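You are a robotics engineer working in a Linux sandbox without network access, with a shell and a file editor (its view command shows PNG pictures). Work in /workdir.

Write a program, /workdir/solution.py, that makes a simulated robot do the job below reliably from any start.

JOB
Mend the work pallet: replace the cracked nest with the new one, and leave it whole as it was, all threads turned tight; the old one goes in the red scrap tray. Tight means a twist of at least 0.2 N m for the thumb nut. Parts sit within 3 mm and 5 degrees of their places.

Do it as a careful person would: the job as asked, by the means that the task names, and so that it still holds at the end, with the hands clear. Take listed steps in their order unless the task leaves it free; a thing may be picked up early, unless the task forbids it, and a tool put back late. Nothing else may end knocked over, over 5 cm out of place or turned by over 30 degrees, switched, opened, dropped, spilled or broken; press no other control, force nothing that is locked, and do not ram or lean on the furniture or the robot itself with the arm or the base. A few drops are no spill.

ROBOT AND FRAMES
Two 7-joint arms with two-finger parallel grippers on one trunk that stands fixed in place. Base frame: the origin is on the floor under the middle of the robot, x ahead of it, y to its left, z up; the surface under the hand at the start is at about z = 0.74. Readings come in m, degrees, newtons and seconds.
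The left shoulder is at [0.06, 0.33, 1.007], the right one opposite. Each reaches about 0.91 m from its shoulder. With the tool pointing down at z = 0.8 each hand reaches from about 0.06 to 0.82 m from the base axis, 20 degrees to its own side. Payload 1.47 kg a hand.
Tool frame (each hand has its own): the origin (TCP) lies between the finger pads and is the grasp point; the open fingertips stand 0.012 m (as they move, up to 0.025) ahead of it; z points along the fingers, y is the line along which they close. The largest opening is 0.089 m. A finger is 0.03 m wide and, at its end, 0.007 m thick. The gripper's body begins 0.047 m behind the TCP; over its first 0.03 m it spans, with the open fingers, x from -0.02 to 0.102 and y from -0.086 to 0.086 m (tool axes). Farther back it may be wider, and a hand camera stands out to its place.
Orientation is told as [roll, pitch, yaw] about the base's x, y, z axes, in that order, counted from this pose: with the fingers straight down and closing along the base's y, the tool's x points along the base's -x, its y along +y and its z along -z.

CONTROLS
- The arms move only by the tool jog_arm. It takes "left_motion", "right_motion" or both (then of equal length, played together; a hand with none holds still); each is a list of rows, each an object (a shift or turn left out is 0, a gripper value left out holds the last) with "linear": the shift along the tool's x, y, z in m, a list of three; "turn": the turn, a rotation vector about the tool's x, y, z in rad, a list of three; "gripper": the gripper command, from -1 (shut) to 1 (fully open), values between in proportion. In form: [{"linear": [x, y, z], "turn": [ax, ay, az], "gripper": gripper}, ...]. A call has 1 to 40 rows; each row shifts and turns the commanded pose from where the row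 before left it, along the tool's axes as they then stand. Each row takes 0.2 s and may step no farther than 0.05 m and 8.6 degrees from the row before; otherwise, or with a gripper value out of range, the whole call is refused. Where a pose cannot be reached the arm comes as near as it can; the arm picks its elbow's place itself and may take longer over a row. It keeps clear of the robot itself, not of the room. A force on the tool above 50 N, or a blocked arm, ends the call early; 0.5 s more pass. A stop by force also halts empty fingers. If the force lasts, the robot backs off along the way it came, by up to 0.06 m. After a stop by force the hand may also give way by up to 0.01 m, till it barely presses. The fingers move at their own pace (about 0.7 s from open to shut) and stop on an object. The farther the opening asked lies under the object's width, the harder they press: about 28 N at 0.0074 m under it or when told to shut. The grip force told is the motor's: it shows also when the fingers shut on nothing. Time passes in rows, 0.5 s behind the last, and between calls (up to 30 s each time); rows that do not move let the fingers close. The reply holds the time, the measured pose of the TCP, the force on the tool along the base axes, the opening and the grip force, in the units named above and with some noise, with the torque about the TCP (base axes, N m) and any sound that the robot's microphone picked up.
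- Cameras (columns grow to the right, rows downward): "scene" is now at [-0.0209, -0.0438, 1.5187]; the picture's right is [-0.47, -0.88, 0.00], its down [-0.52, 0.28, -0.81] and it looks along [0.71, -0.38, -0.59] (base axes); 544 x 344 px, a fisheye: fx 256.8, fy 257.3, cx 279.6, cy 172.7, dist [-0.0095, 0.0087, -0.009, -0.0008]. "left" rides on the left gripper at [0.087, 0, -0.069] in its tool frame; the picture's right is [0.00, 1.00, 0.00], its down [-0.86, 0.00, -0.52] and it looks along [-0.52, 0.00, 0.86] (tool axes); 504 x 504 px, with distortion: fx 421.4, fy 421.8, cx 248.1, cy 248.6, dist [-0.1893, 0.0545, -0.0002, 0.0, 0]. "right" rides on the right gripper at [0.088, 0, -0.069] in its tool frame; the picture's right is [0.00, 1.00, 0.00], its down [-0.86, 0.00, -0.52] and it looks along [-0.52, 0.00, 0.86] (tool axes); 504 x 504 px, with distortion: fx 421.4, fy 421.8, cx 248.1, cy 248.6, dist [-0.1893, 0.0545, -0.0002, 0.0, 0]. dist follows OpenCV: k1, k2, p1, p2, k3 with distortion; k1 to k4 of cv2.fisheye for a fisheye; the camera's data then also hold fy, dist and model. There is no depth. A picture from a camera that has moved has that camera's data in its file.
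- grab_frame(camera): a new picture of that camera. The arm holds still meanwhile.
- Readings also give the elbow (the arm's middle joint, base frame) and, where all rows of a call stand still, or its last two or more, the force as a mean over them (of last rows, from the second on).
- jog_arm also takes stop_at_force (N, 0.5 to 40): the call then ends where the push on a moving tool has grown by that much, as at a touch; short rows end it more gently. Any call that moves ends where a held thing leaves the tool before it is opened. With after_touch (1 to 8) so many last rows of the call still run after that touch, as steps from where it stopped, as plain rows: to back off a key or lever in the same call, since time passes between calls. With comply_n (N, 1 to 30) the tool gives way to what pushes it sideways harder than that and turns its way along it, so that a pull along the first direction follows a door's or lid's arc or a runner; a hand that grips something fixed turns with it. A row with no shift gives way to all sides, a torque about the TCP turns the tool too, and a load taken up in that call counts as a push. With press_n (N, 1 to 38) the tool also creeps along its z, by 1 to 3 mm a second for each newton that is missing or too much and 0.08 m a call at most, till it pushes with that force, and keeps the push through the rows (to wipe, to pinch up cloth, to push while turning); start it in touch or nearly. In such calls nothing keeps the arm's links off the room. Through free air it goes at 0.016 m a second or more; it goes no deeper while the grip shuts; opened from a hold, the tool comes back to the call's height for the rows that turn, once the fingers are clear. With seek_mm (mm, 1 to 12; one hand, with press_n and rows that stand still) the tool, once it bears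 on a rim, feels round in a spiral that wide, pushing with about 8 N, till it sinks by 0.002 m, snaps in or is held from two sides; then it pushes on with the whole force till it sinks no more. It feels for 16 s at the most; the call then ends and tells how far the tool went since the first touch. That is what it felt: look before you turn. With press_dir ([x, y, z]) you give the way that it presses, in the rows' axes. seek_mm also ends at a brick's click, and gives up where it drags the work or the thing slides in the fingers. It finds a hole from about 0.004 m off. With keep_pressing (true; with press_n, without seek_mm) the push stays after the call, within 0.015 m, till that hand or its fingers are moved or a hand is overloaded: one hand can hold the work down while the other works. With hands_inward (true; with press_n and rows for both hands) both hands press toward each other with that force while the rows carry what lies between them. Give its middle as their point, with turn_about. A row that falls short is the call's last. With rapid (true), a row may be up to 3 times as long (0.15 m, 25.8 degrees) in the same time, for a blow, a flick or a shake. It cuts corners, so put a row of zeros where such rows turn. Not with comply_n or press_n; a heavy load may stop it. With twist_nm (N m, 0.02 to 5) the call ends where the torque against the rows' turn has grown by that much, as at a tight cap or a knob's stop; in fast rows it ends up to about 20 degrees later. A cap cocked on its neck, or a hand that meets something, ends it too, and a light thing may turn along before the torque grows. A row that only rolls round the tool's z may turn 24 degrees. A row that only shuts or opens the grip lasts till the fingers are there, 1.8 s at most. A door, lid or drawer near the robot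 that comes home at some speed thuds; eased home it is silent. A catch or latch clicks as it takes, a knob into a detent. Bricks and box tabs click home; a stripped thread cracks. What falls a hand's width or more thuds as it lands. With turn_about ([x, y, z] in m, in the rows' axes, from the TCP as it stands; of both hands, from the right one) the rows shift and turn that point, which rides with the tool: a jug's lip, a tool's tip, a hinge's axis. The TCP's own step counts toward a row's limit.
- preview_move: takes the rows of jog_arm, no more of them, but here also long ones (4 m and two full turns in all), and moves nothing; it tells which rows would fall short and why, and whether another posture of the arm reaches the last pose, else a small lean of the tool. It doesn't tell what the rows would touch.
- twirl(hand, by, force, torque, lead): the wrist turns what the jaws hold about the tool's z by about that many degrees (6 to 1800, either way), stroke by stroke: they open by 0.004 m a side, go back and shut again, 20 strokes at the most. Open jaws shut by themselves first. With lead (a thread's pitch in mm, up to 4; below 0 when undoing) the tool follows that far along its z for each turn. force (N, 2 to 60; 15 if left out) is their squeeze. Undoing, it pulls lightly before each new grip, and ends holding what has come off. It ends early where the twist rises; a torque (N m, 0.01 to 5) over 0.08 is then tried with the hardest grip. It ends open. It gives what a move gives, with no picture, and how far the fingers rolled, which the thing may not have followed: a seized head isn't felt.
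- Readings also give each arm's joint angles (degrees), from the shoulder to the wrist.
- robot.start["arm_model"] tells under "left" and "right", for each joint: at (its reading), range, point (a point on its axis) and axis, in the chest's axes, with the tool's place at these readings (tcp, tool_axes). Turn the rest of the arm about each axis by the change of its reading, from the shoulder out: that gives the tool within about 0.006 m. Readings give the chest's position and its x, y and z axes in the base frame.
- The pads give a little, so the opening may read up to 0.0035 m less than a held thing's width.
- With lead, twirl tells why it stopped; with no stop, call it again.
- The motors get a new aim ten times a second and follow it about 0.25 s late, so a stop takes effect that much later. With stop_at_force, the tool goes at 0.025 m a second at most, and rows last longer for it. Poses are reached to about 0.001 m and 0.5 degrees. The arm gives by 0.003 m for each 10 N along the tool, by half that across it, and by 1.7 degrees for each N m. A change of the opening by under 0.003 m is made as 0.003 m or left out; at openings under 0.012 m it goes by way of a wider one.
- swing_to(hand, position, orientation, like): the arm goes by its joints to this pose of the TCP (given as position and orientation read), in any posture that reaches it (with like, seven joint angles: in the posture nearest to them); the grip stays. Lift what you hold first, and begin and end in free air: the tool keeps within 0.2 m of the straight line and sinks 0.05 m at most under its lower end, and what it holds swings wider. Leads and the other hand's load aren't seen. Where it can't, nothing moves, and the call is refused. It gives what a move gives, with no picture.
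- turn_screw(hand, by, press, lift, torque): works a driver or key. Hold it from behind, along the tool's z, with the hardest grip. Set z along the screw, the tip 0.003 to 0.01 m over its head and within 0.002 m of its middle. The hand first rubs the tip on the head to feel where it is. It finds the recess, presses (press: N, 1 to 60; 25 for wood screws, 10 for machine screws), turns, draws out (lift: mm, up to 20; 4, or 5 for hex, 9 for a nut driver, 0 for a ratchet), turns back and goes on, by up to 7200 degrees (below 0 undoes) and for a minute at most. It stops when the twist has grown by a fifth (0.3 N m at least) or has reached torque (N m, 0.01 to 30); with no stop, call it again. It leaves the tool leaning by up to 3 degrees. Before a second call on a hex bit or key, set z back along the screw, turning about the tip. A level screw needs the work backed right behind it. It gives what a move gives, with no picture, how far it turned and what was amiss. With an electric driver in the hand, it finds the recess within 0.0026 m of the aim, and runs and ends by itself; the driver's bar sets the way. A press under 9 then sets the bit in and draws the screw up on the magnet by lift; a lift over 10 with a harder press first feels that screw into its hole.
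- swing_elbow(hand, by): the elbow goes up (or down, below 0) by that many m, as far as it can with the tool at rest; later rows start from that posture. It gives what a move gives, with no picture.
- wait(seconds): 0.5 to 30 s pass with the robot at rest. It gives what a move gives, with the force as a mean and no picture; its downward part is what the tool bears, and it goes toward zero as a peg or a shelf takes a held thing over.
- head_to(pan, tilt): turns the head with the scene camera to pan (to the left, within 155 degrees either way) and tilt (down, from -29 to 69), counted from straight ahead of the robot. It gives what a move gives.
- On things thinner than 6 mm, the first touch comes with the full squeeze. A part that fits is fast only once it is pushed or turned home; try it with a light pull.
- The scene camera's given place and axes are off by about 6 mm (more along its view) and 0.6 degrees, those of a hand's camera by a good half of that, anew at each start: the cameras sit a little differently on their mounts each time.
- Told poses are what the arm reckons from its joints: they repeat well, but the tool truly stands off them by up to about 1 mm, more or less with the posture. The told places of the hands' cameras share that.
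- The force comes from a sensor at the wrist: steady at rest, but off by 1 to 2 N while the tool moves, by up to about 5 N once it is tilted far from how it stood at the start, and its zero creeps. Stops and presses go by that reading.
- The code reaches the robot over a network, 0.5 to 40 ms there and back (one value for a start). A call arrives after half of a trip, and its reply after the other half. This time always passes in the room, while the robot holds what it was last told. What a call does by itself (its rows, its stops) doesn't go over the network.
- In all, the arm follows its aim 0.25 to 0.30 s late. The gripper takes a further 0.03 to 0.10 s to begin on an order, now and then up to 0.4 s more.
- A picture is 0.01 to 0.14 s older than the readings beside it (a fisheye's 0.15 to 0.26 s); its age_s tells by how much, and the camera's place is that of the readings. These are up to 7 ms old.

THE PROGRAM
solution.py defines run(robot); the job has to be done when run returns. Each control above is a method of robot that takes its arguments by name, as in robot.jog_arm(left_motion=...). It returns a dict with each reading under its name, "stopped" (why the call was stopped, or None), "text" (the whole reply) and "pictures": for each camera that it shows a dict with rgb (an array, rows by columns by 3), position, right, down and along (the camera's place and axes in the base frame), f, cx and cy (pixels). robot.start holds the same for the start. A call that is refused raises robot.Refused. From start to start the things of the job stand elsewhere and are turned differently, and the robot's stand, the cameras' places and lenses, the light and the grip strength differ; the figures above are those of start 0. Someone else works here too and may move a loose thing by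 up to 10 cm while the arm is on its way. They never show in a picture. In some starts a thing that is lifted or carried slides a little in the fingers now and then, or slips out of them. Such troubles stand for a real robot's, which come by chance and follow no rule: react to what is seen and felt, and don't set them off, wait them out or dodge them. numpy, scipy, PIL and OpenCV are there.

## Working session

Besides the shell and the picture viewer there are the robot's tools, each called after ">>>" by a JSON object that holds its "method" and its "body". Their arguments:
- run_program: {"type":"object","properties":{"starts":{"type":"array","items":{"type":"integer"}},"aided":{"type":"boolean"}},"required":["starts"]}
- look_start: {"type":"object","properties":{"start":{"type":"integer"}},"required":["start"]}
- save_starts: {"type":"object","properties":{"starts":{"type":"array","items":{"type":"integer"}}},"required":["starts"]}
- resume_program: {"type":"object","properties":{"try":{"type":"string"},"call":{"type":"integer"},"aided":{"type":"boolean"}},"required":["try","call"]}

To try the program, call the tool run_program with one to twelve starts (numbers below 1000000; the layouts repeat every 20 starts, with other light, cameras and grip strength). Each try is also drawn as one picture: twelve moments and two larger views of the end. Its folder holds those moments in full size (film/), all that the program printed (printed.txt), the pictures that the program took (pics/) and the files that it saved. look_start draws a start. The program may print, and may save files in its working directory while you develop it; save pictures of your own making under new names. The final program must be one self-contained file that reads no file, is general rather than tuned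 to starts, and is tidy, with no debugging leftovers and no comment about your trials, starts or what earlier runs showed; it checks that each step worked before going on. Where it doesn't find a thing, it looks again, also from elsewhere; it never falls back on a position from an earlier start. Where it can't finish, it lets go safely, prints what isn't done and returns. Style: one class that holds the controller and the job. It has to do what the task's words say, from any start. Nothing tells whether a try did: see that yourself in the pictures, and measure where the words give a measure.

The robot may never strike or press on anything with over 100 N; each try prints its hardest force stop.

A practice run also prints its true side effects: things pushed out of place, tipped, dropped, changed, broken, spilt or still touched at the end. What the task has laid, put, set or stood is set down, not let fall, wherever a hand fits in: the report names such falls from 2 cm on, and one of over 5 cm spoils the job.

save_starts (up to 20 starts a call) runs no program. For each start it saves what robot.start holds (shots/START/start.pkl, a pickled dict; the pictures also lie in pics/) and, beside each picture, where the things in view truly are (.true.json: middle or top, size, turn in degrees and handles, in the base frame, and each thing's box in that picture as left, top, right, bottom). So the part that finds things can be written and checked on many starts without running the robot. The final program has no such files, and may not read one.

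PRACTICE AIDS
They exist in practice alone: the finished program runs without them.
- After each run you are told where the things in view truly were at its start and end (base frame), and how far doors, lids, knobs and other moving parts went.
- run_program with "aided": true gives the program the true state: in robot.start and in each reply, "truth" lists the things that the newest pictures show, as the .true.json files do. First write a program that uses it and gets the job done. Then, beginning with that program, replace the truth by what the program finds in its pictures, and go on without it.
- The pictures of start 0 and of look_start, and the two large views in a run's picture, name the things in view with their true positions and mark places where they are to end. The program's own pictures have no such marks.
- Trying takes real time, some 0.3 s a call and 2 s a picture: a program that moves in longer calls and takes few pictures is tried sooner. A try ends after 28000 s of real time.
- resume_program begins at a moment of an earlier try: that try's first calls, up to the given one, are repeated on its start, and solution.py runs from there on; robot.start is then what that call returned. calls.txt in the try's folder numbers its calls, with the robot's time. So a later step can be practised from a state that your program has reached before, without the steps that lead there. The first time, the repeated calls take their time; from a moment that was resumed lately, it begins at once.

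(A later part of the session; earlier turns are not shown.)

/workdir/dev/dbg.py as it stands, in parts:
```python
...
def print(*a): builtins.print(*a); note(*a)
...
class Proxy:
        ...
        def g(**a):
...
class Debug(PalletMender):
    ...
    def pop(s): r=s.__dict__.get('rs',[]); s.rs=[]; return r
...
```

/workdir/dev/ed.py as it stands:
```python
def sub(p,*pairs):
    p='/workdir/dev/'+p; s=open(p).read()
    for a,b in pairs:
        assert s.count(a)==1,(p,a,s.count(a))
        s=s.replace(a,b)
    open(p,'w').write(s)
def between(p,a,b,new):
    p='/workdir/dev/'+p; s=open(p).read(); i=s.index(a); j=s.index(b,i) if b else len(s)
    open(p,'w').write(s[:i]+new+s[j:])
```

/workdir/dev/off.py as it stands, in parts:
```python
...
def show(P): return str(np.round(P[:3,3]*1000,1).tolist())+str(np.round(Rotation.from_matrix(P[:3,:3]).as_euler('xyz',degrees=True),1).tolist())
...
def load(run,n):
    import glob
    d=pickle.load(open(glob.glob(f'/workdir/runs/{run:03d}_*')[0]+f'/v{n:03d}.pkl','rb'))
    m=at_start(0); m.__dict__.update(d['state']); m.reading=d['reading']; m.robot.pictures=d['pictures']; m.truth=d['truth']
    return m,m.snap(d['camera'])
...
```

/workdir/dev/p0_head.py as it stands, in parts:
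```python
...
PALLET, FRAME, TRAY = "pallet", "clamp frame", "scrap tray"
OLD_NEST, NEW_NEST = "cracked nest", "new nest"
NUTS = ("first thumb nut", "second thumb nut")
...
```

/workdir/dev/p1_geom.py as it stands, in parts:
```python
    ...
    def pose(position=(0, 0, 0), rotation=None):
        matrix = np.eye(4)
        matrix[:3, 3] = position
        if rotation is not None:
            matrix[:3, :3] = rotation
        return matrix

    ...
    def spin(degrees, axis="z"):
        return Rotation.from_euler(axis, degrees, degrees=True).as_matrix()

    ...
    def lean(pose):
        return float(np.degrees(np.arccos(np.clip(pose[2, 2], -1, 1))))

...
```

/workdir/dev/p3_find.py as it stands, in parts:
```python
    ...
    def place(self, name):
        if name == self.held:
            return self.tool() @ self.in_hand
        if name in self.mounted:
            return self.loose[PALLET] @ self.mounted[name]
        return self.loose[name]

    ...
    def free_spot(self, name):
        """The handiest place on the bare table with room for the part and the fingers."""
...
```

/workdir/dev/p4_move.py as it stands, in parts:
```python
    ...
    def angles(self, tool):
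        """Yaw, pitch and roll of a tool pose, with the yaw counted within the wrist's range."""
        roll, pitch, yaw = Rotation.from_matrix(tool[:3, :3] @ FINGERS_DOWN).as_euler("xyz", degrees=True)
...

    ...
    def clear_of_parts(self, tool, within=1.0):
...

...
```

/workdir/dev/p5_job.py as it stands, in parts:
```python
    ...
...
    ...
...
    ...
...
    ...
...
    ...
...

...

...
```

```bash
        return np.array([self.wrap(yaw, self.wrist_yaw(tool[:3, 3], 165), 360), pitch, roll])

    def work_yaw(self, turn=0.0):
        """The handier yaw at which the fingers close across the pallet, or turned by so much."""
        pallet = self.loose[PALLET]
        return self.wrap(self.heading(pallet[:, 0]) + turn, self.wrist_yaw(pallet[:3, 3], 120))

''')
between('p4_move.py','    def poses_between(','    def rows_between(','''    def poses_between(self, start, end, step):
        shift, turn = end[:3, 3] - start[:3, 3], self.angles(end) - self.angles(start)
        count = int(np.ceil(max(1, np.linalg.norm(shift) / step, np.abs(turn).sum() / 8.3)))
        return [self.pose(start[:3, 3] + part * shift, self.attitude(*self.angles(start) + part * turn))
                for part in np.linspace(0, 1, count + 1)]

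''')
between('p4_move.py','        if stopped or "press_n" in options','    def move(','''        if stopped or "press_n" in options or not self.close(aim, tool, 4 * MM, 2.3):
            aim = tool @ self.pose(UP * ARM_GIVE * (0 if stopped else options.get("press_n", 0)))
        elif {} in rows[-2:] and np.linalg.norm(self.reading[f"{self.hand}_contact_force"]) < 3:
            aim = self.nudged(aim, 0.4 * self.difference(aim, tool), aim)
        self.aim[self.hand] = aim
        if self.held and (self.width < 0.008 or "left the tool" in (stopped or "")):
            raise RuntimeError(f"the {self.let_go()} slipped out of the fingers")
        return bool(stopped)

    def let_go(self):
        """Open the fingers a little; gives the name of what they held."""
        name = self.held
        self.loose[name], self.held = self.place(name), None
        self.grip(self.width + SPARE_OPENING)
        return name

''')
sub('p0_head.py',('PAD_DEPTH = 6','ARM_GIVE = 0.3 * MM         # along the tool, for each newton\nPAD_DEPTH = 6'))
between('p4_move.py','    def load_corners(','    def travel(','''    def extents(self, bodies):
        """For each solid of the bodies its least and its most reach, round the compass and upward."""
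        points = [self.apply(pose, self.corners(solid)) for solids, pose in bodies for solid in solids]
        reach = [np.c_[corners[:, :2] @ COMPASS, corners[:, 2]] for corners in points]
        return np.array([item.min(0) for item in reach]), np.array([item.max(0) for item in reach])

    def clear_of_parts(self, tool, within=1.0):
        """The tool's pose, raised till the hand and its load are above all parts that near."""
        load = [(self.shapes[self.held]["solids"], tool @ self.in_hand)] if self.held else []
        least = self.extents([(self.finger_solids(self.width) + HAND_BODY, tool), *load])[0]
        gaps = least[:, None] - self.extents(self.others(self.held))[1]
        lowest = gaps[gaps[..., :-1].max(2) < within, -1].min(initial=least[:, -1].min() - self.table - 0.004)
        return self.raised(tool, max(0.0, 0.008 - lowest))

''')
between('p4_move.py','    def swing(self, hand','    def use_hand_for(','''    def swing(self, position):
        """Go there by the joints, into the posture with the elbow upright."""
        self.reading.update(self.robot.swing_to(
            hand=self.hand, position=position.tolist(), orientation=[0, 0, self.wrist_yaw(position, 35)],
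            like=[-SIDES[self.hand] * self.wrist_yaw(position, 0), 0, 0, 120, 0, 60, -145]))
        self.aim[self.hand] = self.tool()

    def rest(self):
        """Take the hand up and out to its own side, clear of the head camera's view."""
        if self.hand not in self.resting:
            start, aside = self.aim[self.hand], np.array([0.34, 0.42 * SIDES[self.hand], 1.05])
            up = self.raised(start, max(0.0, self.table + 0.16 - start[2, 3]))
            yaw = self.angles(start)[0] + self.wrist_yaw(aside, 0) - self.wrist_yaw(start[:3, 3], 0)
            self.jog(self.rows_between(start, up, 0.04)
                     + self.rows_between(up, self.pose(aside, self.attitude(yaw)), 0.04))
            self.swing(aside)
            self.resting.add(self.hand)

''')
sub('p4_move.py',
('self.swing(self.hand, np.array(','self.swing(np.array('),
('''            target = self.middle(PALLET)
            views.append(self.look(target, distance, self.wrist_yaw(target, slack)))''','''            views.append(self.look(self.middle(PALLET), distance, slack))'''),
('''self.spin(self.work_yaw()) @ FINGERS_DOWN)''','self.attitude(self.work_yaw()))'))
E
cat > dev/p5_job.py <<'E'
    # ----------------------------------------------------------- handling parts

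    def strain(self, tool):
        """A cost for turning far, for nearing the arm's limits, and for a camera on the far side."""
        yaw, pitch, roll = self.angles(tool)
        slack = SIDES[self.hand] * (yaw - self.wrist_yaw(tool[:3, 3], 0))
        camera, wrist = self.apply(tool, [(0.12, 0, -0.07), (0, 0, -0.25)])
        return (0.1 * abs(yaw - self.angles(self.aim[self.hand])[0]) + 0.5 * abs(pitch) + abs(roll)
                + 20 * max(0.0, abs(slack - 165) - 145) + 400 * (max(camera[0], wrist[0]) - tool[0, 3])
                + 4000 * max(0.0, abs(self.stretch(self.hand, wrist) - 0.45) - 0.23))

    def crowding(self, tool, width, name):
        """A cost for how near the open hand comes to the table and to the parts."""
        hand = self.finger_solids(width, SPARE_OPENING) + HAND_BODY
        corners = self.apply(tool, np.vstack([self.corners(solid) for solid in hand]))
        edges = np.vstack([self.apply(self.place(part), self.shapes[part]["points"][::2])
                           for part in (*self.loose, *self.mounted)])
        gaps = np.array([self.gap_to([(hand, tool)], edges).min(), corners[:, 2].min() - self.table,
                         self.gap_to(self.others(name), corners).min()]) / MM
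        return (10 * np.clip(4 - gaps, 0, 20) + 500 * (gaps <= 0)).sum()

    @staticmethod
    def tilt_short(up):
        """By how many degrees the hand cannot pitch far enough to stand a held part upright."""
        pitch = np.degrees(np.arctan2(up[0], -up[2]))
        return pitch - np.clip(pitch, *TILT_RANGE)

    def grasps(self, name):
        """The ways to take a loose part: their cost, the tool's pose and the part's width."""
        place = self.loose[name]
        upright = self.lean(place) < 1
        for rank, (angle, width, tips) in enumerate(HOLDS[name]):
            for line in np.outer((1, -1), place[:3, :3] @ self.spin(angle)[:, 0]):
                roll = np.degrees(np.arcsin(np.clip(line[2], -1, 1)))
                for pitch in () if abs(roll) > 40 else (0,) if upright else range(-20, 41, 10):
                    pads = self.pose(self.apply(place, UP * (tips * MM + PAD_DEPTH)),
                                     self.attitude(self.heading(line) - 90, pitch, roll))
                    up = place[:3, 2] @ pads[:3, :3]
                    cost = (0 if name in NUTS else 40 * rank) + self.strain(pads) \
                        + 5 * abs(self.tilt_short(up)) + np.degrees(np.arccos(np.clip(-up[2], -1, 1)))
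                    for along, back in itertools.product((0, 5, -5, 9, -9), (0, 2.5, 5)):
                        shift = self.pose((along * MM, 0, PAD_DEPTH - back * MM - self.tip(width * MM)))
                        yield cost + 6 * abs(along) + 40 * back, pads @ shift, width * MM

    def best_grasp(self, name):
        """The tool's pose for taking a part, and the part's width there."""
        if name in self.mounted:
            place, (_, width, tips) = self.place(name), np.array(HOLDS[name][0]) * MM
            yaw = self.wrap(self.heading(place[:, 0]), self.work_yaw())
            return self.pose(place[:3, 3] + UP * (tips + self.tip(width)), self.attitude(yaw)), width
        best = (np.inf, None, None)
        for cost, tool, width in sorted(self.grasps(name), key=lambda grasp: grasp[0]):
            if cost < best[0]:
                best = min(best, (cost + self.crowding(tool, width, name), tool, width),
                           key=lambda grasp: grasp[0])
        if best[1] is None:
            raise RuntimeError(f"the {name} lies so that it cannot be gripped")
        return best[1:]

    def reach_for(self, name):
        """Bring the open fingers round a part, looking at it once more from just above."""
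        grasp, width = self.best_grasp(name)
        for _ in range(TRIES):
            self.grip(width + SPARE_OPENING)
            self.travel(self.clear_of_parts(grasp @ self.pose(-0.025 * UP)))
            if not self.spot(self.snap(), name):
                self.locate(name)
            planned, (grasp, width) = grasp, self.best_grasp(name)
            if self.close(planned, grasp, 0.008, 12):
                break
        else:
            raise RuntimeError(f"the {name} does not stay in one place")
        nearest = self.local(grasp, self.apply(self.place(name), self.shapes[name]["points"]))[:, 2].min()
        self.move(grasp @ self.pose(UP * max(nearest - self.tip(width) - 0.006, -0.04)))
        if self.feel(grasp, 6, 0.005) and not self.close(grasp, self.tool(), 1.8 * MM, 3):
            raise RuntimeError(f"the fingers met something on the way to the {name}")

    def close_on(self, name):
        self.grip(0)
        if not any(-3.5 < self.width / MM - width < 1.5 for _, width, _ in HOLDS[name]):
            raise RuntimeError(f"the fingers did not close squarely on the {name}")

    def take_up(self, name):
        """Note how the gripped part lies in the fingers, and lift it clear."""
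        view = self.snap()
        guess = self.place(name).copy()
        guess[:3, 3] -= view["tool"][:3, 1] * self.local(view["tool"], self.middle(name))[1]
        pose, rating = self.rate(view, name, guess, reaches=(10, 6, 3, 2))
        if rating < 0.4:
            raise RuntimeError(f"the {name} is not seen between the fingers")
        del (self.loose if name in self.loose else self.mounted)[name]
        self.held, self.in_hand = name, np.linalg.inv(view["tool"]) @ pose
        afloat = self.rate(view, name, pose, (5 * MM, 0.3 * MM, 5 * MM, 0, 0, 0), axes=view["tool"],
                           reaches=(3, 2, 2))[0]
        self.sight_bias = self.pose(np.clip(self.local(afloat, pose[:3, 3]), -1.5 * MM, 1.5 * MM))
        if self.feel(self.clear_of_parts(self.aim[self.hand], 0), 12, 0.004):
            raise RuntimeError(f"the {self.let_go()} is stuck")

    def pick(self, name):
        self.reach_for(name)
        self.close_on(name)
        self.take_up(name)

    def fit_held(self, view):
        """Fit the held part, which can slide along the pads and swing between them."""
        pads = view["tool"] @ self.pose(UP * (self.tip(self.width) - PAD_DEPTH))
        freedom = (5 * MM, 0.3 * MM, 5 * MM, 0, 0.1, 0 if self.held in NUTS else 0.005)
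        best = (None, -1.0)
        for slide, sink, swing in ((0, 0, 0), (0, 5, 0), (5, 0, 0), (-5, 0, 0), (0, 2, 0.2),
                                   (0, 2, -0.2), (0, 10, 0), (10, 0, 0), (-10, 0, 0)):
            step = np.array([slide * MM, 0, sink * MM, 0, swing, 0])
            guess = self.nudged(view["tool"] @ self.in_hand, step, pads)
            best = max(best, self.rate(view, self.held, guess, freedom, axes=pads,
                                       reaches=(12, 8, 5, 3, 2)), key=lambda pair: pair[1])
            if best[1] > 0.8:
                break
        return best

    def check_held(self, view):
        pose, rating = self.fit_held(view)
        if rating < 0.45:
            raise RuntimeError(f"the {self.held} is not seen clearly in the fingers")
        self.in_hand = np.linalg.inv(view["tool"]) @ pose @ self.sight_bias

    def held_turn(self):
        """0 where the fingers close across the held part, 90 where they close along it."""
        return 90 if self.held not in NUTS and abs(self.in_hand[1, 0]) > 0.7 else 0

    def tool_for(self, position, yaw):
        """The tool's pose that stands the held part there or, if it cannot, lays it on its side."""
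        up = self.in_hand[:3, 2]
        line = np.cross(up, np.cross((0, 1, 0), up)) if self.held in NUTS \
            else self.in_hand[:3, :3] @ self.spin(self.held_turn())[:, 1]
        line = line * np.sign(line[1]) / np.linalg.norm(line)
        short = self.tilt_short(up)
        if abs(short) > (20 if self.held in NUTS else 40):
            short = np.sign(short) * max(90, abs(short))
        rotation = self.spin(yaw) @ np.array([np.cross(line, up), line, up]) @ self.spin(-short, "y")
        part = self.pose(rotation=rotation) @ self.in_hand
        lowest = min(part[2, 3], self.apply(part, self.shapes[self.held]["points"])[:, 2].min())
        return self.pose(position - (*part[:2, 3], lowest), rotation)

    def best_yaw(self, position, turns):
        """Of the yaws at these turns to the pallet, the handiest for setting the held part down."""
        def cost(yaw):
            tool = self.tool_for(position, yaw)
            return self.strain(tool) + self.crowding(tool, self.width, self.held)

        return min((self.work_yaw() + turn for turn in turns), key=cost)

    def release(self, level):
        """Leave the held part standing at that height, and rise."""
        pose = self.loose[name := self.let_go()]
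        self.loose[name] = self.pose((*pose[:2, 3], level), self.spin(self.heading(pose[:, 0])))
        self.move(self.raised(self.aim[self.hand], 0.035))

    def set_down(self, position, yaw):
        """Lower the held part on to a surface; tells whether it met that, and nothing higher."""
        self.check_held(self.snap())
        down = self.tool_for(position, yaw)
        self.move(self.clear_of_parts(down, 0.01))
        touched = self.feel(self.raised(down, 0.004), 4, 0.005) \
            or self.feel(self.raised(down, -0.006), 3, 0.002)
        return touched and self.tool()[2, 3] < down[2, 3] + 0.008

    def park(self):
        """Stand the held part on a free place of the table."""
        name = self.held
        for _ in range(TRIES):
            spot = self.free_spot(name)
            yaw = self.best_yaw(spot, range(0, 360, 180 if name == FRAME else 30))
            self.travel(self.clear_of_parts(self.tool_for(spot, yaw), 0.025))
            if self.set_down(spot, yaw):
                return self.release(self.table)
            self.rule_out(spot)
        raise RuntimeError(f"the {name} could not be set down")

    def put_on_pallet(self, lift=0.0):
        """Guide the held part by sight over its seat, and ease it down on to it."""
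        name, first_yaw = self.held, self.work_yaw(self.held_turn())
        seat = self.seat(name, lift)
        over = SEATS[name][2] * MM - seat[2, 3] + 0.003

        def target(height, shift=(0, 0)):
            return self.tool_for(self.apply(self.loose[PALLET] @ seat, (*shift, height)),
                                 self.wrap(self.work_yaw(self.held_turn()), first_yaw))

        def gap():
            return self.tool()[2, 3] - target(0)[2, 3]

        self.travel(self.clear_of_parts(target(over + 0.006), 0.025))
        for shift in np.array([(0, 0), (0, 0), (1, 0), (-1, 0), (0, 1), (0, -1)]) * 1.2 * MM:
            for _ in range(TRIES):
                view = self.snap()
                self.check_held(view)
                if not self.spot(view, PALLET):
                    raise RuntimeError(f"the pallet is not seen under the {name}")
                if np.linalg.norm((target(over, shift) - view["tool"])[:2, 3]) < 0.003:
                    break
                self.travel(target(max(over, gap()), shift))
            self.move(target(over, shift), step=0.008)
            if np.linalg.norm((target(over, shift) - self.tool())[:2, 3]) > 0.5 * MM:
                self.move(target(over - MM, shift))
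            self.feel(target(-0.002, shift), 4, 0.002)
            for _ in range(2):
                if gap() > 1.2 * MM:
                    wiggle = 12 if name in NUTS else 1.5
                    self.jog([{}] * 3 + self.roll(wiggle, wiggle / 2) + self.roll(-2 * wiggle, wiggle / 2)
                             + self.roll(wiggle, wiggle / 2), press_n=5)
            if gap() < 1.8 * MM:
                break
            self.feel(self.raised(self.aim[self.hand], over + 0.003 - gap()), 12)
        else:
            raise RuntimeError(f"the {name} does not go on to its seat")
        self.release(self.table + seat[2, 3])
        self.mounted[name] = seat
        del self.loose[name]
        if not self.sits_home(self.snap(), name, lift):
            raise RuntimeError(f"the {name} does not sit home")

    def sits_home(self, view, name, lift=0.0):
        """Whether the view shows the part level and in place on the pallet."""
        if not self.spot(view, PALLET):
            return False
        seat = self.loose[PALLET] @ self.seat(name, lift)
        freedom = (0.3 * MM, 0.3 * MM, 3 * MM, 0, 0, 0) if name in NUTS \
            else (MM, MM, 3 * MM, 0.03, 0.03, 0.05)
        pose, rating = self.rate(view, name, seat, freedom, reaches=(8, 5, 3, 2))
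        return rating > 0.45 and self.close(seat, pose, 2.5 * MM, 3.5)

    # --------------------------------------------------------------- thumb nuts

    def over_stud(self, name, yaw, tips=54 * MM):
        """The tool's pose round a nut on its stud; by default the fingertips clear the nest."""
        position = self.apply(self.loose[PALLET], (SEATS[name][0] * MM, 0, tips + self.tip(0.028)))
        return self.pose(position, self.attitude(yaw))

    def thread_left(self, name):
        """How high the nut stands over the frame."""
        return self.mounted[name][2, 3] - self.seat(name)[2, 3]

    def stroke(self, name, sense, pace=20.0, **options):
        """Grip a nut anew and turn it, sense 1 off and -1 on; tells whether it resisted.

        As a stroke is well short of a half turn, each new grip draws the nut back to the tool's axis.
        """
        aim = self.aim[self.hand]
        yaw, begin = self.angles(aim)[0], self.wrist_yaw(self.middle(name), 95) - sense * STROKE / 2
        stopped = self.jog([self.opening(0.037), *self.rows_between(aim, self.over_stud(name, yaw), 0.01),
                            *self.roll(begin - yaw), {}, self.opening(0.021)])
        if stopped or abs(self.width - 0.0275) > 0.002:
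            raise RuntimeError(f"the fingers lost the {name} while turning it")
        if self.jog(self.roll(sense * STROKE, pace), twist_nm=TWIST_FELT, **options):
            return True
        lift = self.thread_left(name) + sense * PITCH * STROKE / 360
        self.mounted[name] = self.seat(name, np.clip(lift, 0, THREAD_LENGTH))
        return False

    def spin_nut(self, name, rise):
        """Turn a free-running nut till it has risen by that much; tells whether it resisted."""
        strokes = round(abs(rise) / PITCH * 360 / STROKE)
        return any(self.stroke(name, np.sign(rise)) for _ in range(strokes))

    def unscrew(self, name):
        """Turn a nut till a light pull shows that it is off its thread, and lift it."""
        for _ in range(TRIES):
            self.reach_for(name)
            if self.thread_left(name) < PITCH:
                self.move(self.over_stud(name, self.work_yaw() - 15, 52.8 * MM))
                self.close_on(name)
                self.jog([{}] + self.roll(30, 6), press_n=6)
            if self.spin_nut(name, max(THREAD_LENGTH - self.thread_left(name), 0) + 0.7 * PITCH):
                continue
            self.reach_for(name)
            self.close_on(name)
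            start, before = self.aim[self.hand], self.wrench()[0]
            self.jog(self.roll(10, 5) + [{"linear": [0.0, 0.0, -1.2 * MM]}] * 2)
            if before - self.wrench()[0] < 2.5:
                self.mounted[name][2, 3] += self.tool()[2, 3] - start[2, 3]
                return self.take_up(name)
            self.feel(self.raised(self.aim[self.hand], -2.4 * MM), 10)
        raise RuntimeError(f"the {name} does not come off")

    def run_down(self, name):
        """Start a nut on its thread and spin it down till it bears on the frame."""
        for _ in range(TRIES):
            self.reach_for(name)
            if self.thread_left(name) < 1.6 * PITCH:
                break
            if any(self.stroke(name, -1, 12, press_n=4) for _ in range(2)):
                self.jog(self.roll(20, 8))
            else:
                self.spin_nut(name, 0.8 * PITCH - self.thread_left(name))
        else:
            raise RuntimeError(f"the {name} does not take its thread")
        for _ in range(12):
            if self.stroke(name, -1, 7):
                break

    def twist_home(self, name):
        """Twist a seated nut in small steps, leaning on it so that the pallet cannot turn along.

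        Gives the highest twist that lasted over three steps.
        """
        start = self.over_stud(name, self.work_yaw() + 25, 52.8 * MM)
        self.move(start)
        zero = self.wrench()[1]
        self.close_on(name)
        press = float(np.clip(0.36 * self.reading[f"{self.hand}_finger_force"], 6, 11))
        self.jog([{}] * 2, press_n=press, keep_pressing=True)
        twists, best = [0.0, 0.0], 0.0
        for _ in range(26):
            self.jog(self.roll(-2), press_n=press, keep_pressing=True)
            twists.append(self.reading[f"{self.hand}_moment"][2] - zero)
            best = max(best, np.mean(twists[-3:]))
            slipping = best > TWIST_NEEDED and np.mean(twists[-3:]) < best - 0.07
            if best >= TWIST_LIMIT or slipping or self.tool()[2, 3] < start[2, 3] - 0.008:
                break
        self.grip(0.036)
        return best

    def tighten(self, name):
        best = 0.0
        for _ in range(3):
            self.reach_for(name)
            if self.thread_left(name) > 1.2 * MM:
                raise RuntimeError(f"the {name} is not down on the frame")
            best = max(best, self.twist_home(name))
            self.locate(PALLET)
            if best >= TWIST_AIMED:
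                break
        if best < TWIST_NEEDED:
            raise RuntimeError(f"the {name} took only {best:.2f} N m")
        print(f"The {name} is tight at {best:.2f} N m.")

    # ------------------------------------------------------------------ the job

    def bears_nuts(self, view, pallet):
        masks = [self.silhouette(view, [(self.shapes[name]["solids"], pallet @ self.seat(name))])
                 for name in NUTS]
        return all((view["colour"][NUTS[0]] & mask).sum() > 0.1 * mask.sum() for mask in masks)

    def survey(self):
        """Find the pallet, the new nest, the tray and the bare table with the head camera."""
        for hand in reversed(SIDES):
            self.hand = hand
            self.rest()
        wanted = (PALLET, NEW_NEST, TRAY)
        for pan, tilt in ((0, 58), (25, 55), (-25, 55), (0, 42)):
            self.reading.update(self.robot.head_to(pan=pan, tilt=tilt))
            self.reading.update(self.robot.wait(seconds=0.5))
            view = self.snap("scene")
            for name in wanted:
                found = [] if name in self.loose else [
                    guess for guess in self.guesses(view, name)
                    if min(self.stretch(hand, guess[:3, 3]) for hand in SIDES) < 0.75
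                    and (name != PALLET or self.bears_nuts(view, guess))]
                if found:
                    self.loose[name] = found[0]
                    if name == PALLET:
                        self.map_table(view)
            if all(name in self.loose for name in wanted):
                self.mounted = {name: self.seat(name) for name in (OLD_NEST, FRAME, *NUTS)}
                return self.use_hand_for(PALLET, NEW_NEST)
        raise RuntimeError("not found: " + ", ".join(set(wanted) - set(self.loose)))

    def take_off(self, name):
        """Take a nut or the frame off the pallet and stand it on the table."""
        self.use_hand_for(PALLET)
        if name in NUTS:
            self.unscrew(name)
        else:
            self.pick(name)
        self.park()
        if not self.spot(self.snap(), name):
            raise RuntimeError(f"the {name} does not stand where it was set down")

    def in_tray(self, name):
        x, y, z = self.local(self.loose[TRAY], self.middle(name))
        return abs(x) < 0.055 and abs(y) < 0.04 and z < 0.024

    def scrap(self, name):
        self.use_hand_for(name, TRAY)
        self.locate(TRAY)
        self.pick(name)
        for _ in range(TRIES):
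            floor = self.apply(self.loose[TRAY], TRAY_FLOOR * UP)
            yaw = self.best_yaw(floor, range(0, 360, 30))
            self.travel(self.tool_for(floor + 0.035 * UP, yaw))
            if not self.spot(self.snap(), TRAY):
                break
            if np.linalg.norm((self.middle(TRAY) - floor)[:2]) < 0.012:
                if self.set_down(floor, yaw):
                    self.release(floor[2])
                break
        if self.held or not self.spot(self.snap(), name) or not self.in_tray(name):
            raise RuntimeError(f"the {name} did not get into the tray")
        self.done.add(name)

    def put_on(self, name):
        self.use_hand_for(name, PALLET)
        self.pick(name)
        self.put_on_pallet(THREAD_LENGTH if name in NUTS else 0.0)

    def screw_on(self, name):
        if name not in self.mounted:
            self.put_on(name)
        self.run_down(name)
        self.tighten(name)
        self.done.add(name)

    def inspect(self):
        self.use_hand_for(PALLET)
        self.locate(PALLET)
        target = self.middle(PALLET)
        slack = SIDES[self.hand] * (self.work_yaw(90) - self.wrist_yaw(target, 0))
        view = self.look(target, 0.2, self.wrap(slack, 95))
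        for name in (NEW_NEST, FRAME, *NUTS):
            if not self.sits_home(view, name):
                raise RuntimeError(f"the {name} is not seen in its place")
        self.done.add(PALLET)

    def steps_left(self):
        """What remains to be done, in order: its wording, its method and the part it handles."""
        steps = [] if self.mounted or self.felt_table else [("find the parts", self.survey)]
        if NEW_NEST not in self.mounted:
            steps += [(f"take off the {name}", self.take_off, name)
                      for name in (*NUTS, FRAME) if name not in self.loose]
        if OLD_NEST not in self.done:
            steps += [(f"put the {OLD_NEST} in the {TRAY}", self.scrap, OLD_NEST)]
        steps += [(f"fit the {name}", self.put_on, name) for name in (NEW_NEST, FRAME)
                  if not {NEW_NEST, name} <= set(self.mounted)]
        steps += [(f"screw the {name} tight", self.screw_on, name) for name in NUTS if name not in self.done]
        return steps + ([] if PALLET in self.done else [("check the pallet", self.inspect)])

    # ----------------------------------------------------------- after a mishap

    def make_safe(self):
        """Set down what is held, open the fingers and lift them clear."""
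        if self.held:
            with contextlib.suppress(RuntimeError):
                self.park()
        if self.held:
            self.feel(self.raised(self.aim[self.hand], self.table - self.tool()[2, 3]), 4)
            self.let_go()
        elif self.reading[f"{self.hand}_finger_force"] > 2:
            self.grip(self.width + SPARE_OPENING)
        if PALLET in self.loose:
            self.move(self.clear_of_parts(self.aim[self.hand]))

    def settled(self, name, pose):
        """Note how a part was found; tells whether it sits on the pallet or stands as it should."""
        if name == FRAME and self.lean(pose) > 90:
            pose = pose @ self.pose(UP * self.shapes[name]["height"], self.spin(180, "x"))
        if name in NUTS:        # any turn about its axis will do: make its y level
            pose = pose @ self.pose(rotation=self.spin(self.heading(pose[2])))
        self.mounted.pop(name, None)
        self.loose[name] = pose
        if self.lean(pose) > (6 if name in NUTS else 2.5):
            return False
        pose[:3, :3] = self.spin(self.work_yaw() if name in NUTS else self.heading(pose[:, 0]))
        x, y, lift = self.local(self.loose[PALLET] @ self.seat(name), pose[:3, 3])
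        turn = self.wrap(self.heading(pose[:, 0]) - self.work_yaw())
        most = THREAD_LENGTH if name in NUTS else 0.0
        if np.hypot(x, y) < 2.5 * MM and -2 * MM < lift < most + 2 * MM and abs(turn) < 4:
            self.mounted[name] = self.seat(name, np.clip(lift, 0, most))
            del self.loose[name]
            return True
        if name == OLD_NEST and self.in_tray(name):
            self.done.add(name)
            return True
        if abs(pose[2, 3] - self.table) < 2.5 * MM:
            pose[2, 3] = self.table
        return pose[2, 3] == self.table

    def sort_out(self, name):
        """See how a part lies, and stand it on the table if it is tipped or lies on something."""
        for _ in range(TRIES):
            self.use_hand_for(name)
            if self.settled(name, self.pin_down(name)):
                return
            self.pick(name)
            self.park()
        raise RuntimeError(f"the {name} does not stand upright")

    def recover(self, names):
        self.make_safe()
        self.rest()
        if self.hand in self.felt_table:
            self.grip(0.07)
            self.locate(PALLET)
            for name in names:
                self.sort_out(name)

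    def run(self):
        mishaps, in_doubt, names = 0, False, []
        while self.steps_left() and mishaps < MISHAPS:
            try:
                if in_doubt:
                    self.recover(names)
                else:
                    _, step, *names = self.steps_left()[0]
                    step(*names)
                in_doubt = False
            except (RuntimeError, self.robot.Refused) as mishap:
                print(f"Mishap: {mishap}.")
                mishaps, in_doubt = mishaps + 1, True
        for last_move in (self.make_safe, self.rest):
            with contextlib.suppress(RuntimeError, self.robot.Refused):
                last_move()
        left = [step[0] for step in self.steps_left()]
        print("Not done: " + "; ".join(left) + "." if left else "The pallet is mended.")


def run(robot):
    PalletMender(robot).run()
E
python3 - <<'E'
import sys; sys.path.insert(0,'/workdir/dev')
from ed import *
sub('p0_head.py',('import cv2\n','import contextlib\nimport itertools\n\nimport cv2\n'))
between('dbg.py','    def attempt(s,step','SKIP=0;','''    def steps_left(s):
        out=[]
        for text,step,*a in super().steps_left():
            def f(*a,step=step):
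                s.stepno=getattr(s,'stepno',-1)+1
                s.log('=== STEP',s.stepno,step.__name__,a,'cpu',round(time.process_time(),1)); pickle.dump(s.state(),open(f'step{s.stepno}.pkl','wb'))
                return step(*a)
            out.append((text,f,*a))
        return out
    def stroke(s,name,sense,*a,**k):
        r=super().stroke(name,sense,*a,**k); s.__dict__.setdefault('dz',[]).append(round((s.tool()[2,3]-s.over_stud(name,0)[2,3])*1000,1))
        if r: s.log('  resisted',sense,a,s.reading[s.hand+'_moment'][2],round(s.thread_left(name)*1000,1))
        return r
    def spin_nut(s,*a):
        s.dz=[]; r=super().spin_nut(*a); s.log('  spun',r,[float(x) for x in s.dz]); return r
    def fit(s,views,*a,**k):
        r=super().fit(views,*a,**k)
        if len(views)==3 and 'calibrate' not in k: s.__dict__.setdefault('rs',[]).append(round(float(r[1]),2))
        return r
    def tumbled_guesses(s,views,name,centre):
        t=time.process_time(); r=super().tumbled_guesses(views,name,centre); s.log('SEARCH',repr(name),[v['n'] for v in views],centre.round(4).tolist(),'before',s.pop(),'cpu',round(time.process_time()-t,1)); return r
    def settled(s,name,pose):
        p=pose.copy(); r=super().settled(name,pose); s.log('SETTLED',name,r,'mounted' if name in s.mounted else '',s.pop(),np.round(s.middle(name,p)*1000).tolist(),'lean',round(s.lean(p)),s.true(name)); return r
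    def best_grasp(s,name):
        r=super().best_grasp(name)
        if name in s.loose and (s.lean(s.loose[name])>1 or s.crowding(*r,name)>60 or r[1]>0.053): s.log('  grasp',s.angles(r[0]).round(),r[1],'crowd',round(s.crowding(*r,name)),'strain',round(s.strain(r[0])),show(np.linalg.inv(r[0])@s.loose[name]))
        return r
    def set_down(s,position,yaw):
        r=super().set_down(position,yaw); s.log('  set_down',r,s.angles(s.tool()).round(),s.reading[s.hand+'_joint angles']); return r
    def move(s,*path,**k):
        if s.held and len(path)>3 and s.drops>0 and RNG.random()<DROP:
            s.drops-=1; near=np.array([np.linalg.norm((p-s.loose[PALLET])[:2,3])<0.12 for p in path])*3+1.
            i=RNG.choice(len(path),p=near/near.sum()); rows=[]
            for a,b in zip((s.aim[s.hand],*path),path[:i+2]): rows+=s.rows_between(a,b,0.016)
            rows[max(0,len(rows)-2)].update(s.opening(s.width+0.008)); name=s.held; s.log('DROP',name,i,len(path))
            s.jog(rows); raise RuntimeError(f"the {s.let_go()} was dropped")
        return super().move(*path,**k)
    drops=0
RNG=np.random.default_rng(); DROP=0
''')
sub('dbg.py',("d.stepno=-1","d.stepno-=1"),
("        return v\n","        v['n']=s.robot.n; return v\n"),
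("elif 'press_n' in o or 'twist_nm' in o:","elif 'press_n' in o:"))
E
cat > dev/build.sh <<'E'
#!/bin/bash
# build.sh [final|debug|resume RUN STEP]   env DROPS=n DROP=p
cd /workdir
cat dev/p0_head.py dev/p1_geom.py dev/p2_fit.py dev/p3_find.py dev/p4_move.py dev/p5_job.py > dev/sol.py
cp dev/sol.py solution.py
[ "$1" = final ] || cat dev/dbg.py >> solution.py
[ -z "$DROPS" ] || echo "Debug.drops=$DROPS; DROP=${DROP:-0.5}; MISHAPS=$((DROPS+5))" >> solution.py
if [ "$1" = resume ]; then python3 - >> solution.py <<P
import pickle,re
st=pickle.load(open('runs/$2/step$3.pkl','rb')); st.pop('drops',None)
s=pickle.load(open('shots/%d/start.pkl'%(int('$2'.split('start')[1])%20),'rb')); s.pop('pictures'); st['_start']=s
call=re.search(r'#(\d+) t\d+ === STEP $3 ',open('runs/$2/log.txt').read()).group(1)
print('CALL=%s; RESUME=%r'%(call,pickle.dumps(st)))
import sys; print('resume at call',call,file=sys.stderr)
P
fi
python3 -m py_compile solution.py
E
DROPS=5 DROP=0.55 dev/build.sh debug; python3 -m pyflakes dev/sol.py 2>&1 | head; grep -n "GRIPS\|handy(\|is_twin\|lose_held" dev/sol.py; wc dev/sol.py; python3 -V
```

```text
python3.13: No module named pyflakes
 1457  8621 75610 dev/sol.py
Python 3.13.15
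```

```bash
cd /workdir; python3 - <<'E'
import sys; sys.path.insert(0,'/workdir/dev')
from ed import *
sub('off.py',("glob.glob(f'/workdir/runs/{run:03d}_*')[0]","glob.glob(f'/workdir/runs/{run:03d}_*' if isinstance(run,int) else '/workdir/runs/'+run)[0]"))
from off import *
m,v=load('017_start16',153)
t=time.time(); g,w=m.best_grasp(NEW_NEST); print(time.time()-t,m.angles(g),g[:3,3],w,m.crowding(g,w,NEW_NEST),m.strain(g))
for n in (FRAME,NUTS[0],NUTS[1],OLD_NEST):
    t=time.time(); g,w=m.best_grasp(n); print(n,round(time.time()-t,2),m.angles(g),g[:3,3],w,m.crowding(g,w,n),m.strain(g),show(np.linalg.inv(g)@m.place(n)))
    print(m.clear_of_parts(g,0.025)[2,3]-g[2,3],m.clear_of_parts(g)[2,3]-g[2,3])
for n,R,z in ((NUTS[0],m.spin(90,'y'),0.014),(NUTS[0],m.spin(180,'y'),0.024),(NEW_NEST,m.spin(107,'x'),0.0244),(NEW_NEST,m.spin(109,'y'),0.0366),(NEW_NEST,m.spin(180,'y'),0.031)):
  for yaw in (0,70,150,250):
    m.loose[n]=m.pose((0.45,0.25,m.table+z),m.spin(yaw)@R)
    t=time.time(); g,w=m.best_grasp(n); print(n,round(time.time()-t,2),m.angles(g).round(),w,round(m.crowding(g,w,n)),round(m.strain(g)),show(np.linalg.inv(g)@m.place(n)),end=' ')
    m.held=n; P=m.loose.pop(n); m.in_hand=np.linalg.inv(g)@P; m.reading['left_gripper_width']=w
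    spot=m.free_spot(n); y=m.best_yaw(spot,range(0,360,30)); T=m.tool_for(spot,y); print('->',spot.round(2),m.angles(T).round(),round(m.lean(T@m.in_hand)),round(m.crowding(T,w,n)),round(m.strain(T)))
    m.held=None; m.loose[n]=m.pose((0.6,0.3,m.table))
E
```

```text
0.0044481754302978516 [75.01784062  0.          0.        ] [0.50127851 0.07942136 0.77248889] 0.056 0.0 9.00070943471575
clamp frame 0.01 [204.89846468   0.           0.        ] [0.33957604 0.37252055 0.76397778] 0.052000000000000005 33.99999999999955 65.52742605921696 [0.0, -0.0, 24.2][180.0, 0.0, -0.0]
0.01854187500000004 0.055541875000000074
first thumb nut 0.01 [34.72824257  0.          0.        ] [0.33854037 0.28143983 0.77677778] 0.028 0.0 4.9717496305156335 [-0.0, 0.0, 37.0][180.0, 0.0, 150.0]
0.01974187500000002 0.04274187500000004
second thumb nut 0.01 [-23.05022671   0.           0.        ] [ 0.26534474 -0.01177448  0.77677778] 0.028 0.0 0.8060972974605634 [-0.0, 0.0, 37.0][180.0, 0.0, 150.0]
0.01974187500000002 0.04274187500000004
cracked nest 0.0 [24.55726264  0.          0.        ] [ 0.46176921 -0.13071875  0.78012811] 0.032 0.0 3.9546516368505524 [0.0, 0.0, 35.9][180.0, 0.0, 180.0]
0.02689187500000001 0.03939154076752527
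first thumb nut 0.01 [180. -20.   0.] 0.028 21 84 [-16.9, 0.0, 25.2][-180.0, -70.0, -0.0] -> [0.36 0.28 0.74] [115.  58.   0.] 12 20 43
first thumb nut 0.01 [250. -20.   0.] 0.028 21 55 [-16.9, 0.0, 25.2][-180.0, -70.0, -0.0] -> [0.36 0.28 0.74] [115.  58.   0.] 12 20 43
first thumb nut 0.02 [150.  40.  -0.] 0.028 0 53 [4.8, 0.0, 30.6][180.0, -50.0, 180.0] -> [0.36 0.28 0.74] [85. 40.  0.] 90 0 36
first thumb nut 0.01 [ 70. -20.   0.] 0.028 21 7 [-16.9, 0.0, 25.2][-180.0, -70.0, -0.0] -> [0.36 0.28 0.74] [115.  58.   0.] 12 20 43
first thumb nut 0.4 [ 30. -10.  -0.] 0.028 36 -6 [5.9, 0.0, 3.8][5.0, 8.6, 30.4] -> [0.36 0.28 0.74] [115.  58.   0.] 112 628 43
first thumb nut 0.41 [ 10. -10.   0.] 0.028 36 -10 [5.9, -0.0, 3.8][-8.7, 5.0, -60.4] -> [0.36 0.28 0.74] [115.  58.   0.] 112 628 43
first thumb nut 0.42 [ 30. -10.   0.] 0.028 36 -6 [5.9, 0.0, 3.8][-8.7, -5.0, -119.6] -> [0.36 0.28 0.74] [115.  58.   0.] 112 628 43
first thumb nut 0.44 [ 10. -10.  -0.] 0.028 36 -10 [5.9, -0.0, 3.8][8.7, -5.0, 119.6] -> [0.36 0.28 0.74] [115.  58.   0.] 112 628 43
new nest 0.01 [ 90. -20.  -0.] 0.056 0 20 [-26.0, 0.0, 16.6][-93.0, 0.0, -90.0] -> [0.36 0.28 0.74] [115.  58.   0.] 29 0 43
new nest 0.01 [160. -20.   0.] 0.056 0 79 [-26.0, -0.0, 16.6][-93.0, 0.0, -90.0] -> [0.36 0.28 0.74] [115.  58.   0.] 29 0 43
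new nest 0.01 [240. -20.   0.] 0.056 0 63 [-26.0, 0.0, 16.6][-93.0, 0.0, -90.0] -> [0.36 0.28 0.74] [115.  58.   0.] 29 0 43
new nest 0.01 [160.  40.   0.] 0.056 70 90 [20.6, 0.0, 22.4][-113.0, -0.0, 90.0] -> [0.36 0.28 0.74] [85. 23.  0.] 90 0 25
new nest 0.02 [180. -20.   0.] 0.032 25 84 [-26.0, 0.0, 19.1][-180.0, -89.0, -0.0] -> [0.36 0.28 0.74] [115.  58.   0.] 31 0 43
new nest 0.02 [250. -20.   0.] 0.032 25 55 [-26.0, 0.0, 19.1][-180.0, -89.0, -0.0] -> [0.36 0.28 0.74] [115.  58.   0.] 31 0 43
new nest 0.02 [150.  40.  -0.] 0.032 10 53 [24.9, 0.0, 24.9][180.0, -69.0, 180.0] -> [0.36 0.28 0.74] [85. 21.  0.] 90 0 24
new nest 0.02 [ 70. -20.   0.] 0.032 25 7 [-26.0, 0.0, 19.1][-180.0, -89.0, -0.0] -> [0.36 0.28 0.74] [115.  58.   0.] 31 0 43
new nest 0.05 [180. -20.   0.] 0.048 0 84 [-0.9, 0.0, 14.8][-0.0, -20.0, 180.0] -> [0.36 0.28 0.74] [115.  58.   0.] 102 0 43
new nest 0.02 [ 70. -20.   0.] 0.048 0 7 [-0.9, 0.0, 14.8][0.0, 20.0, 0.0] -> [0.36 0.28 0.74] [115.  58.   0.] 102 0 43
new nest 0.04 [150. -20.  -0.] 0.048 0 74 [-0.9, 0.0, 14.8][-0.0, 20.0, -0.0] -> [0.36 0.28 0.74] [115.  58.   0.] 102 0 43
new nest 0.02 [ 70. -20.   0.] 0.048 0 7 [-0.9, 0.0, 14.8][-0.0, -20.0, -180.0] -> [0.36 0.28 0.74] [115.  58.  -0.] 102 0 43
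```

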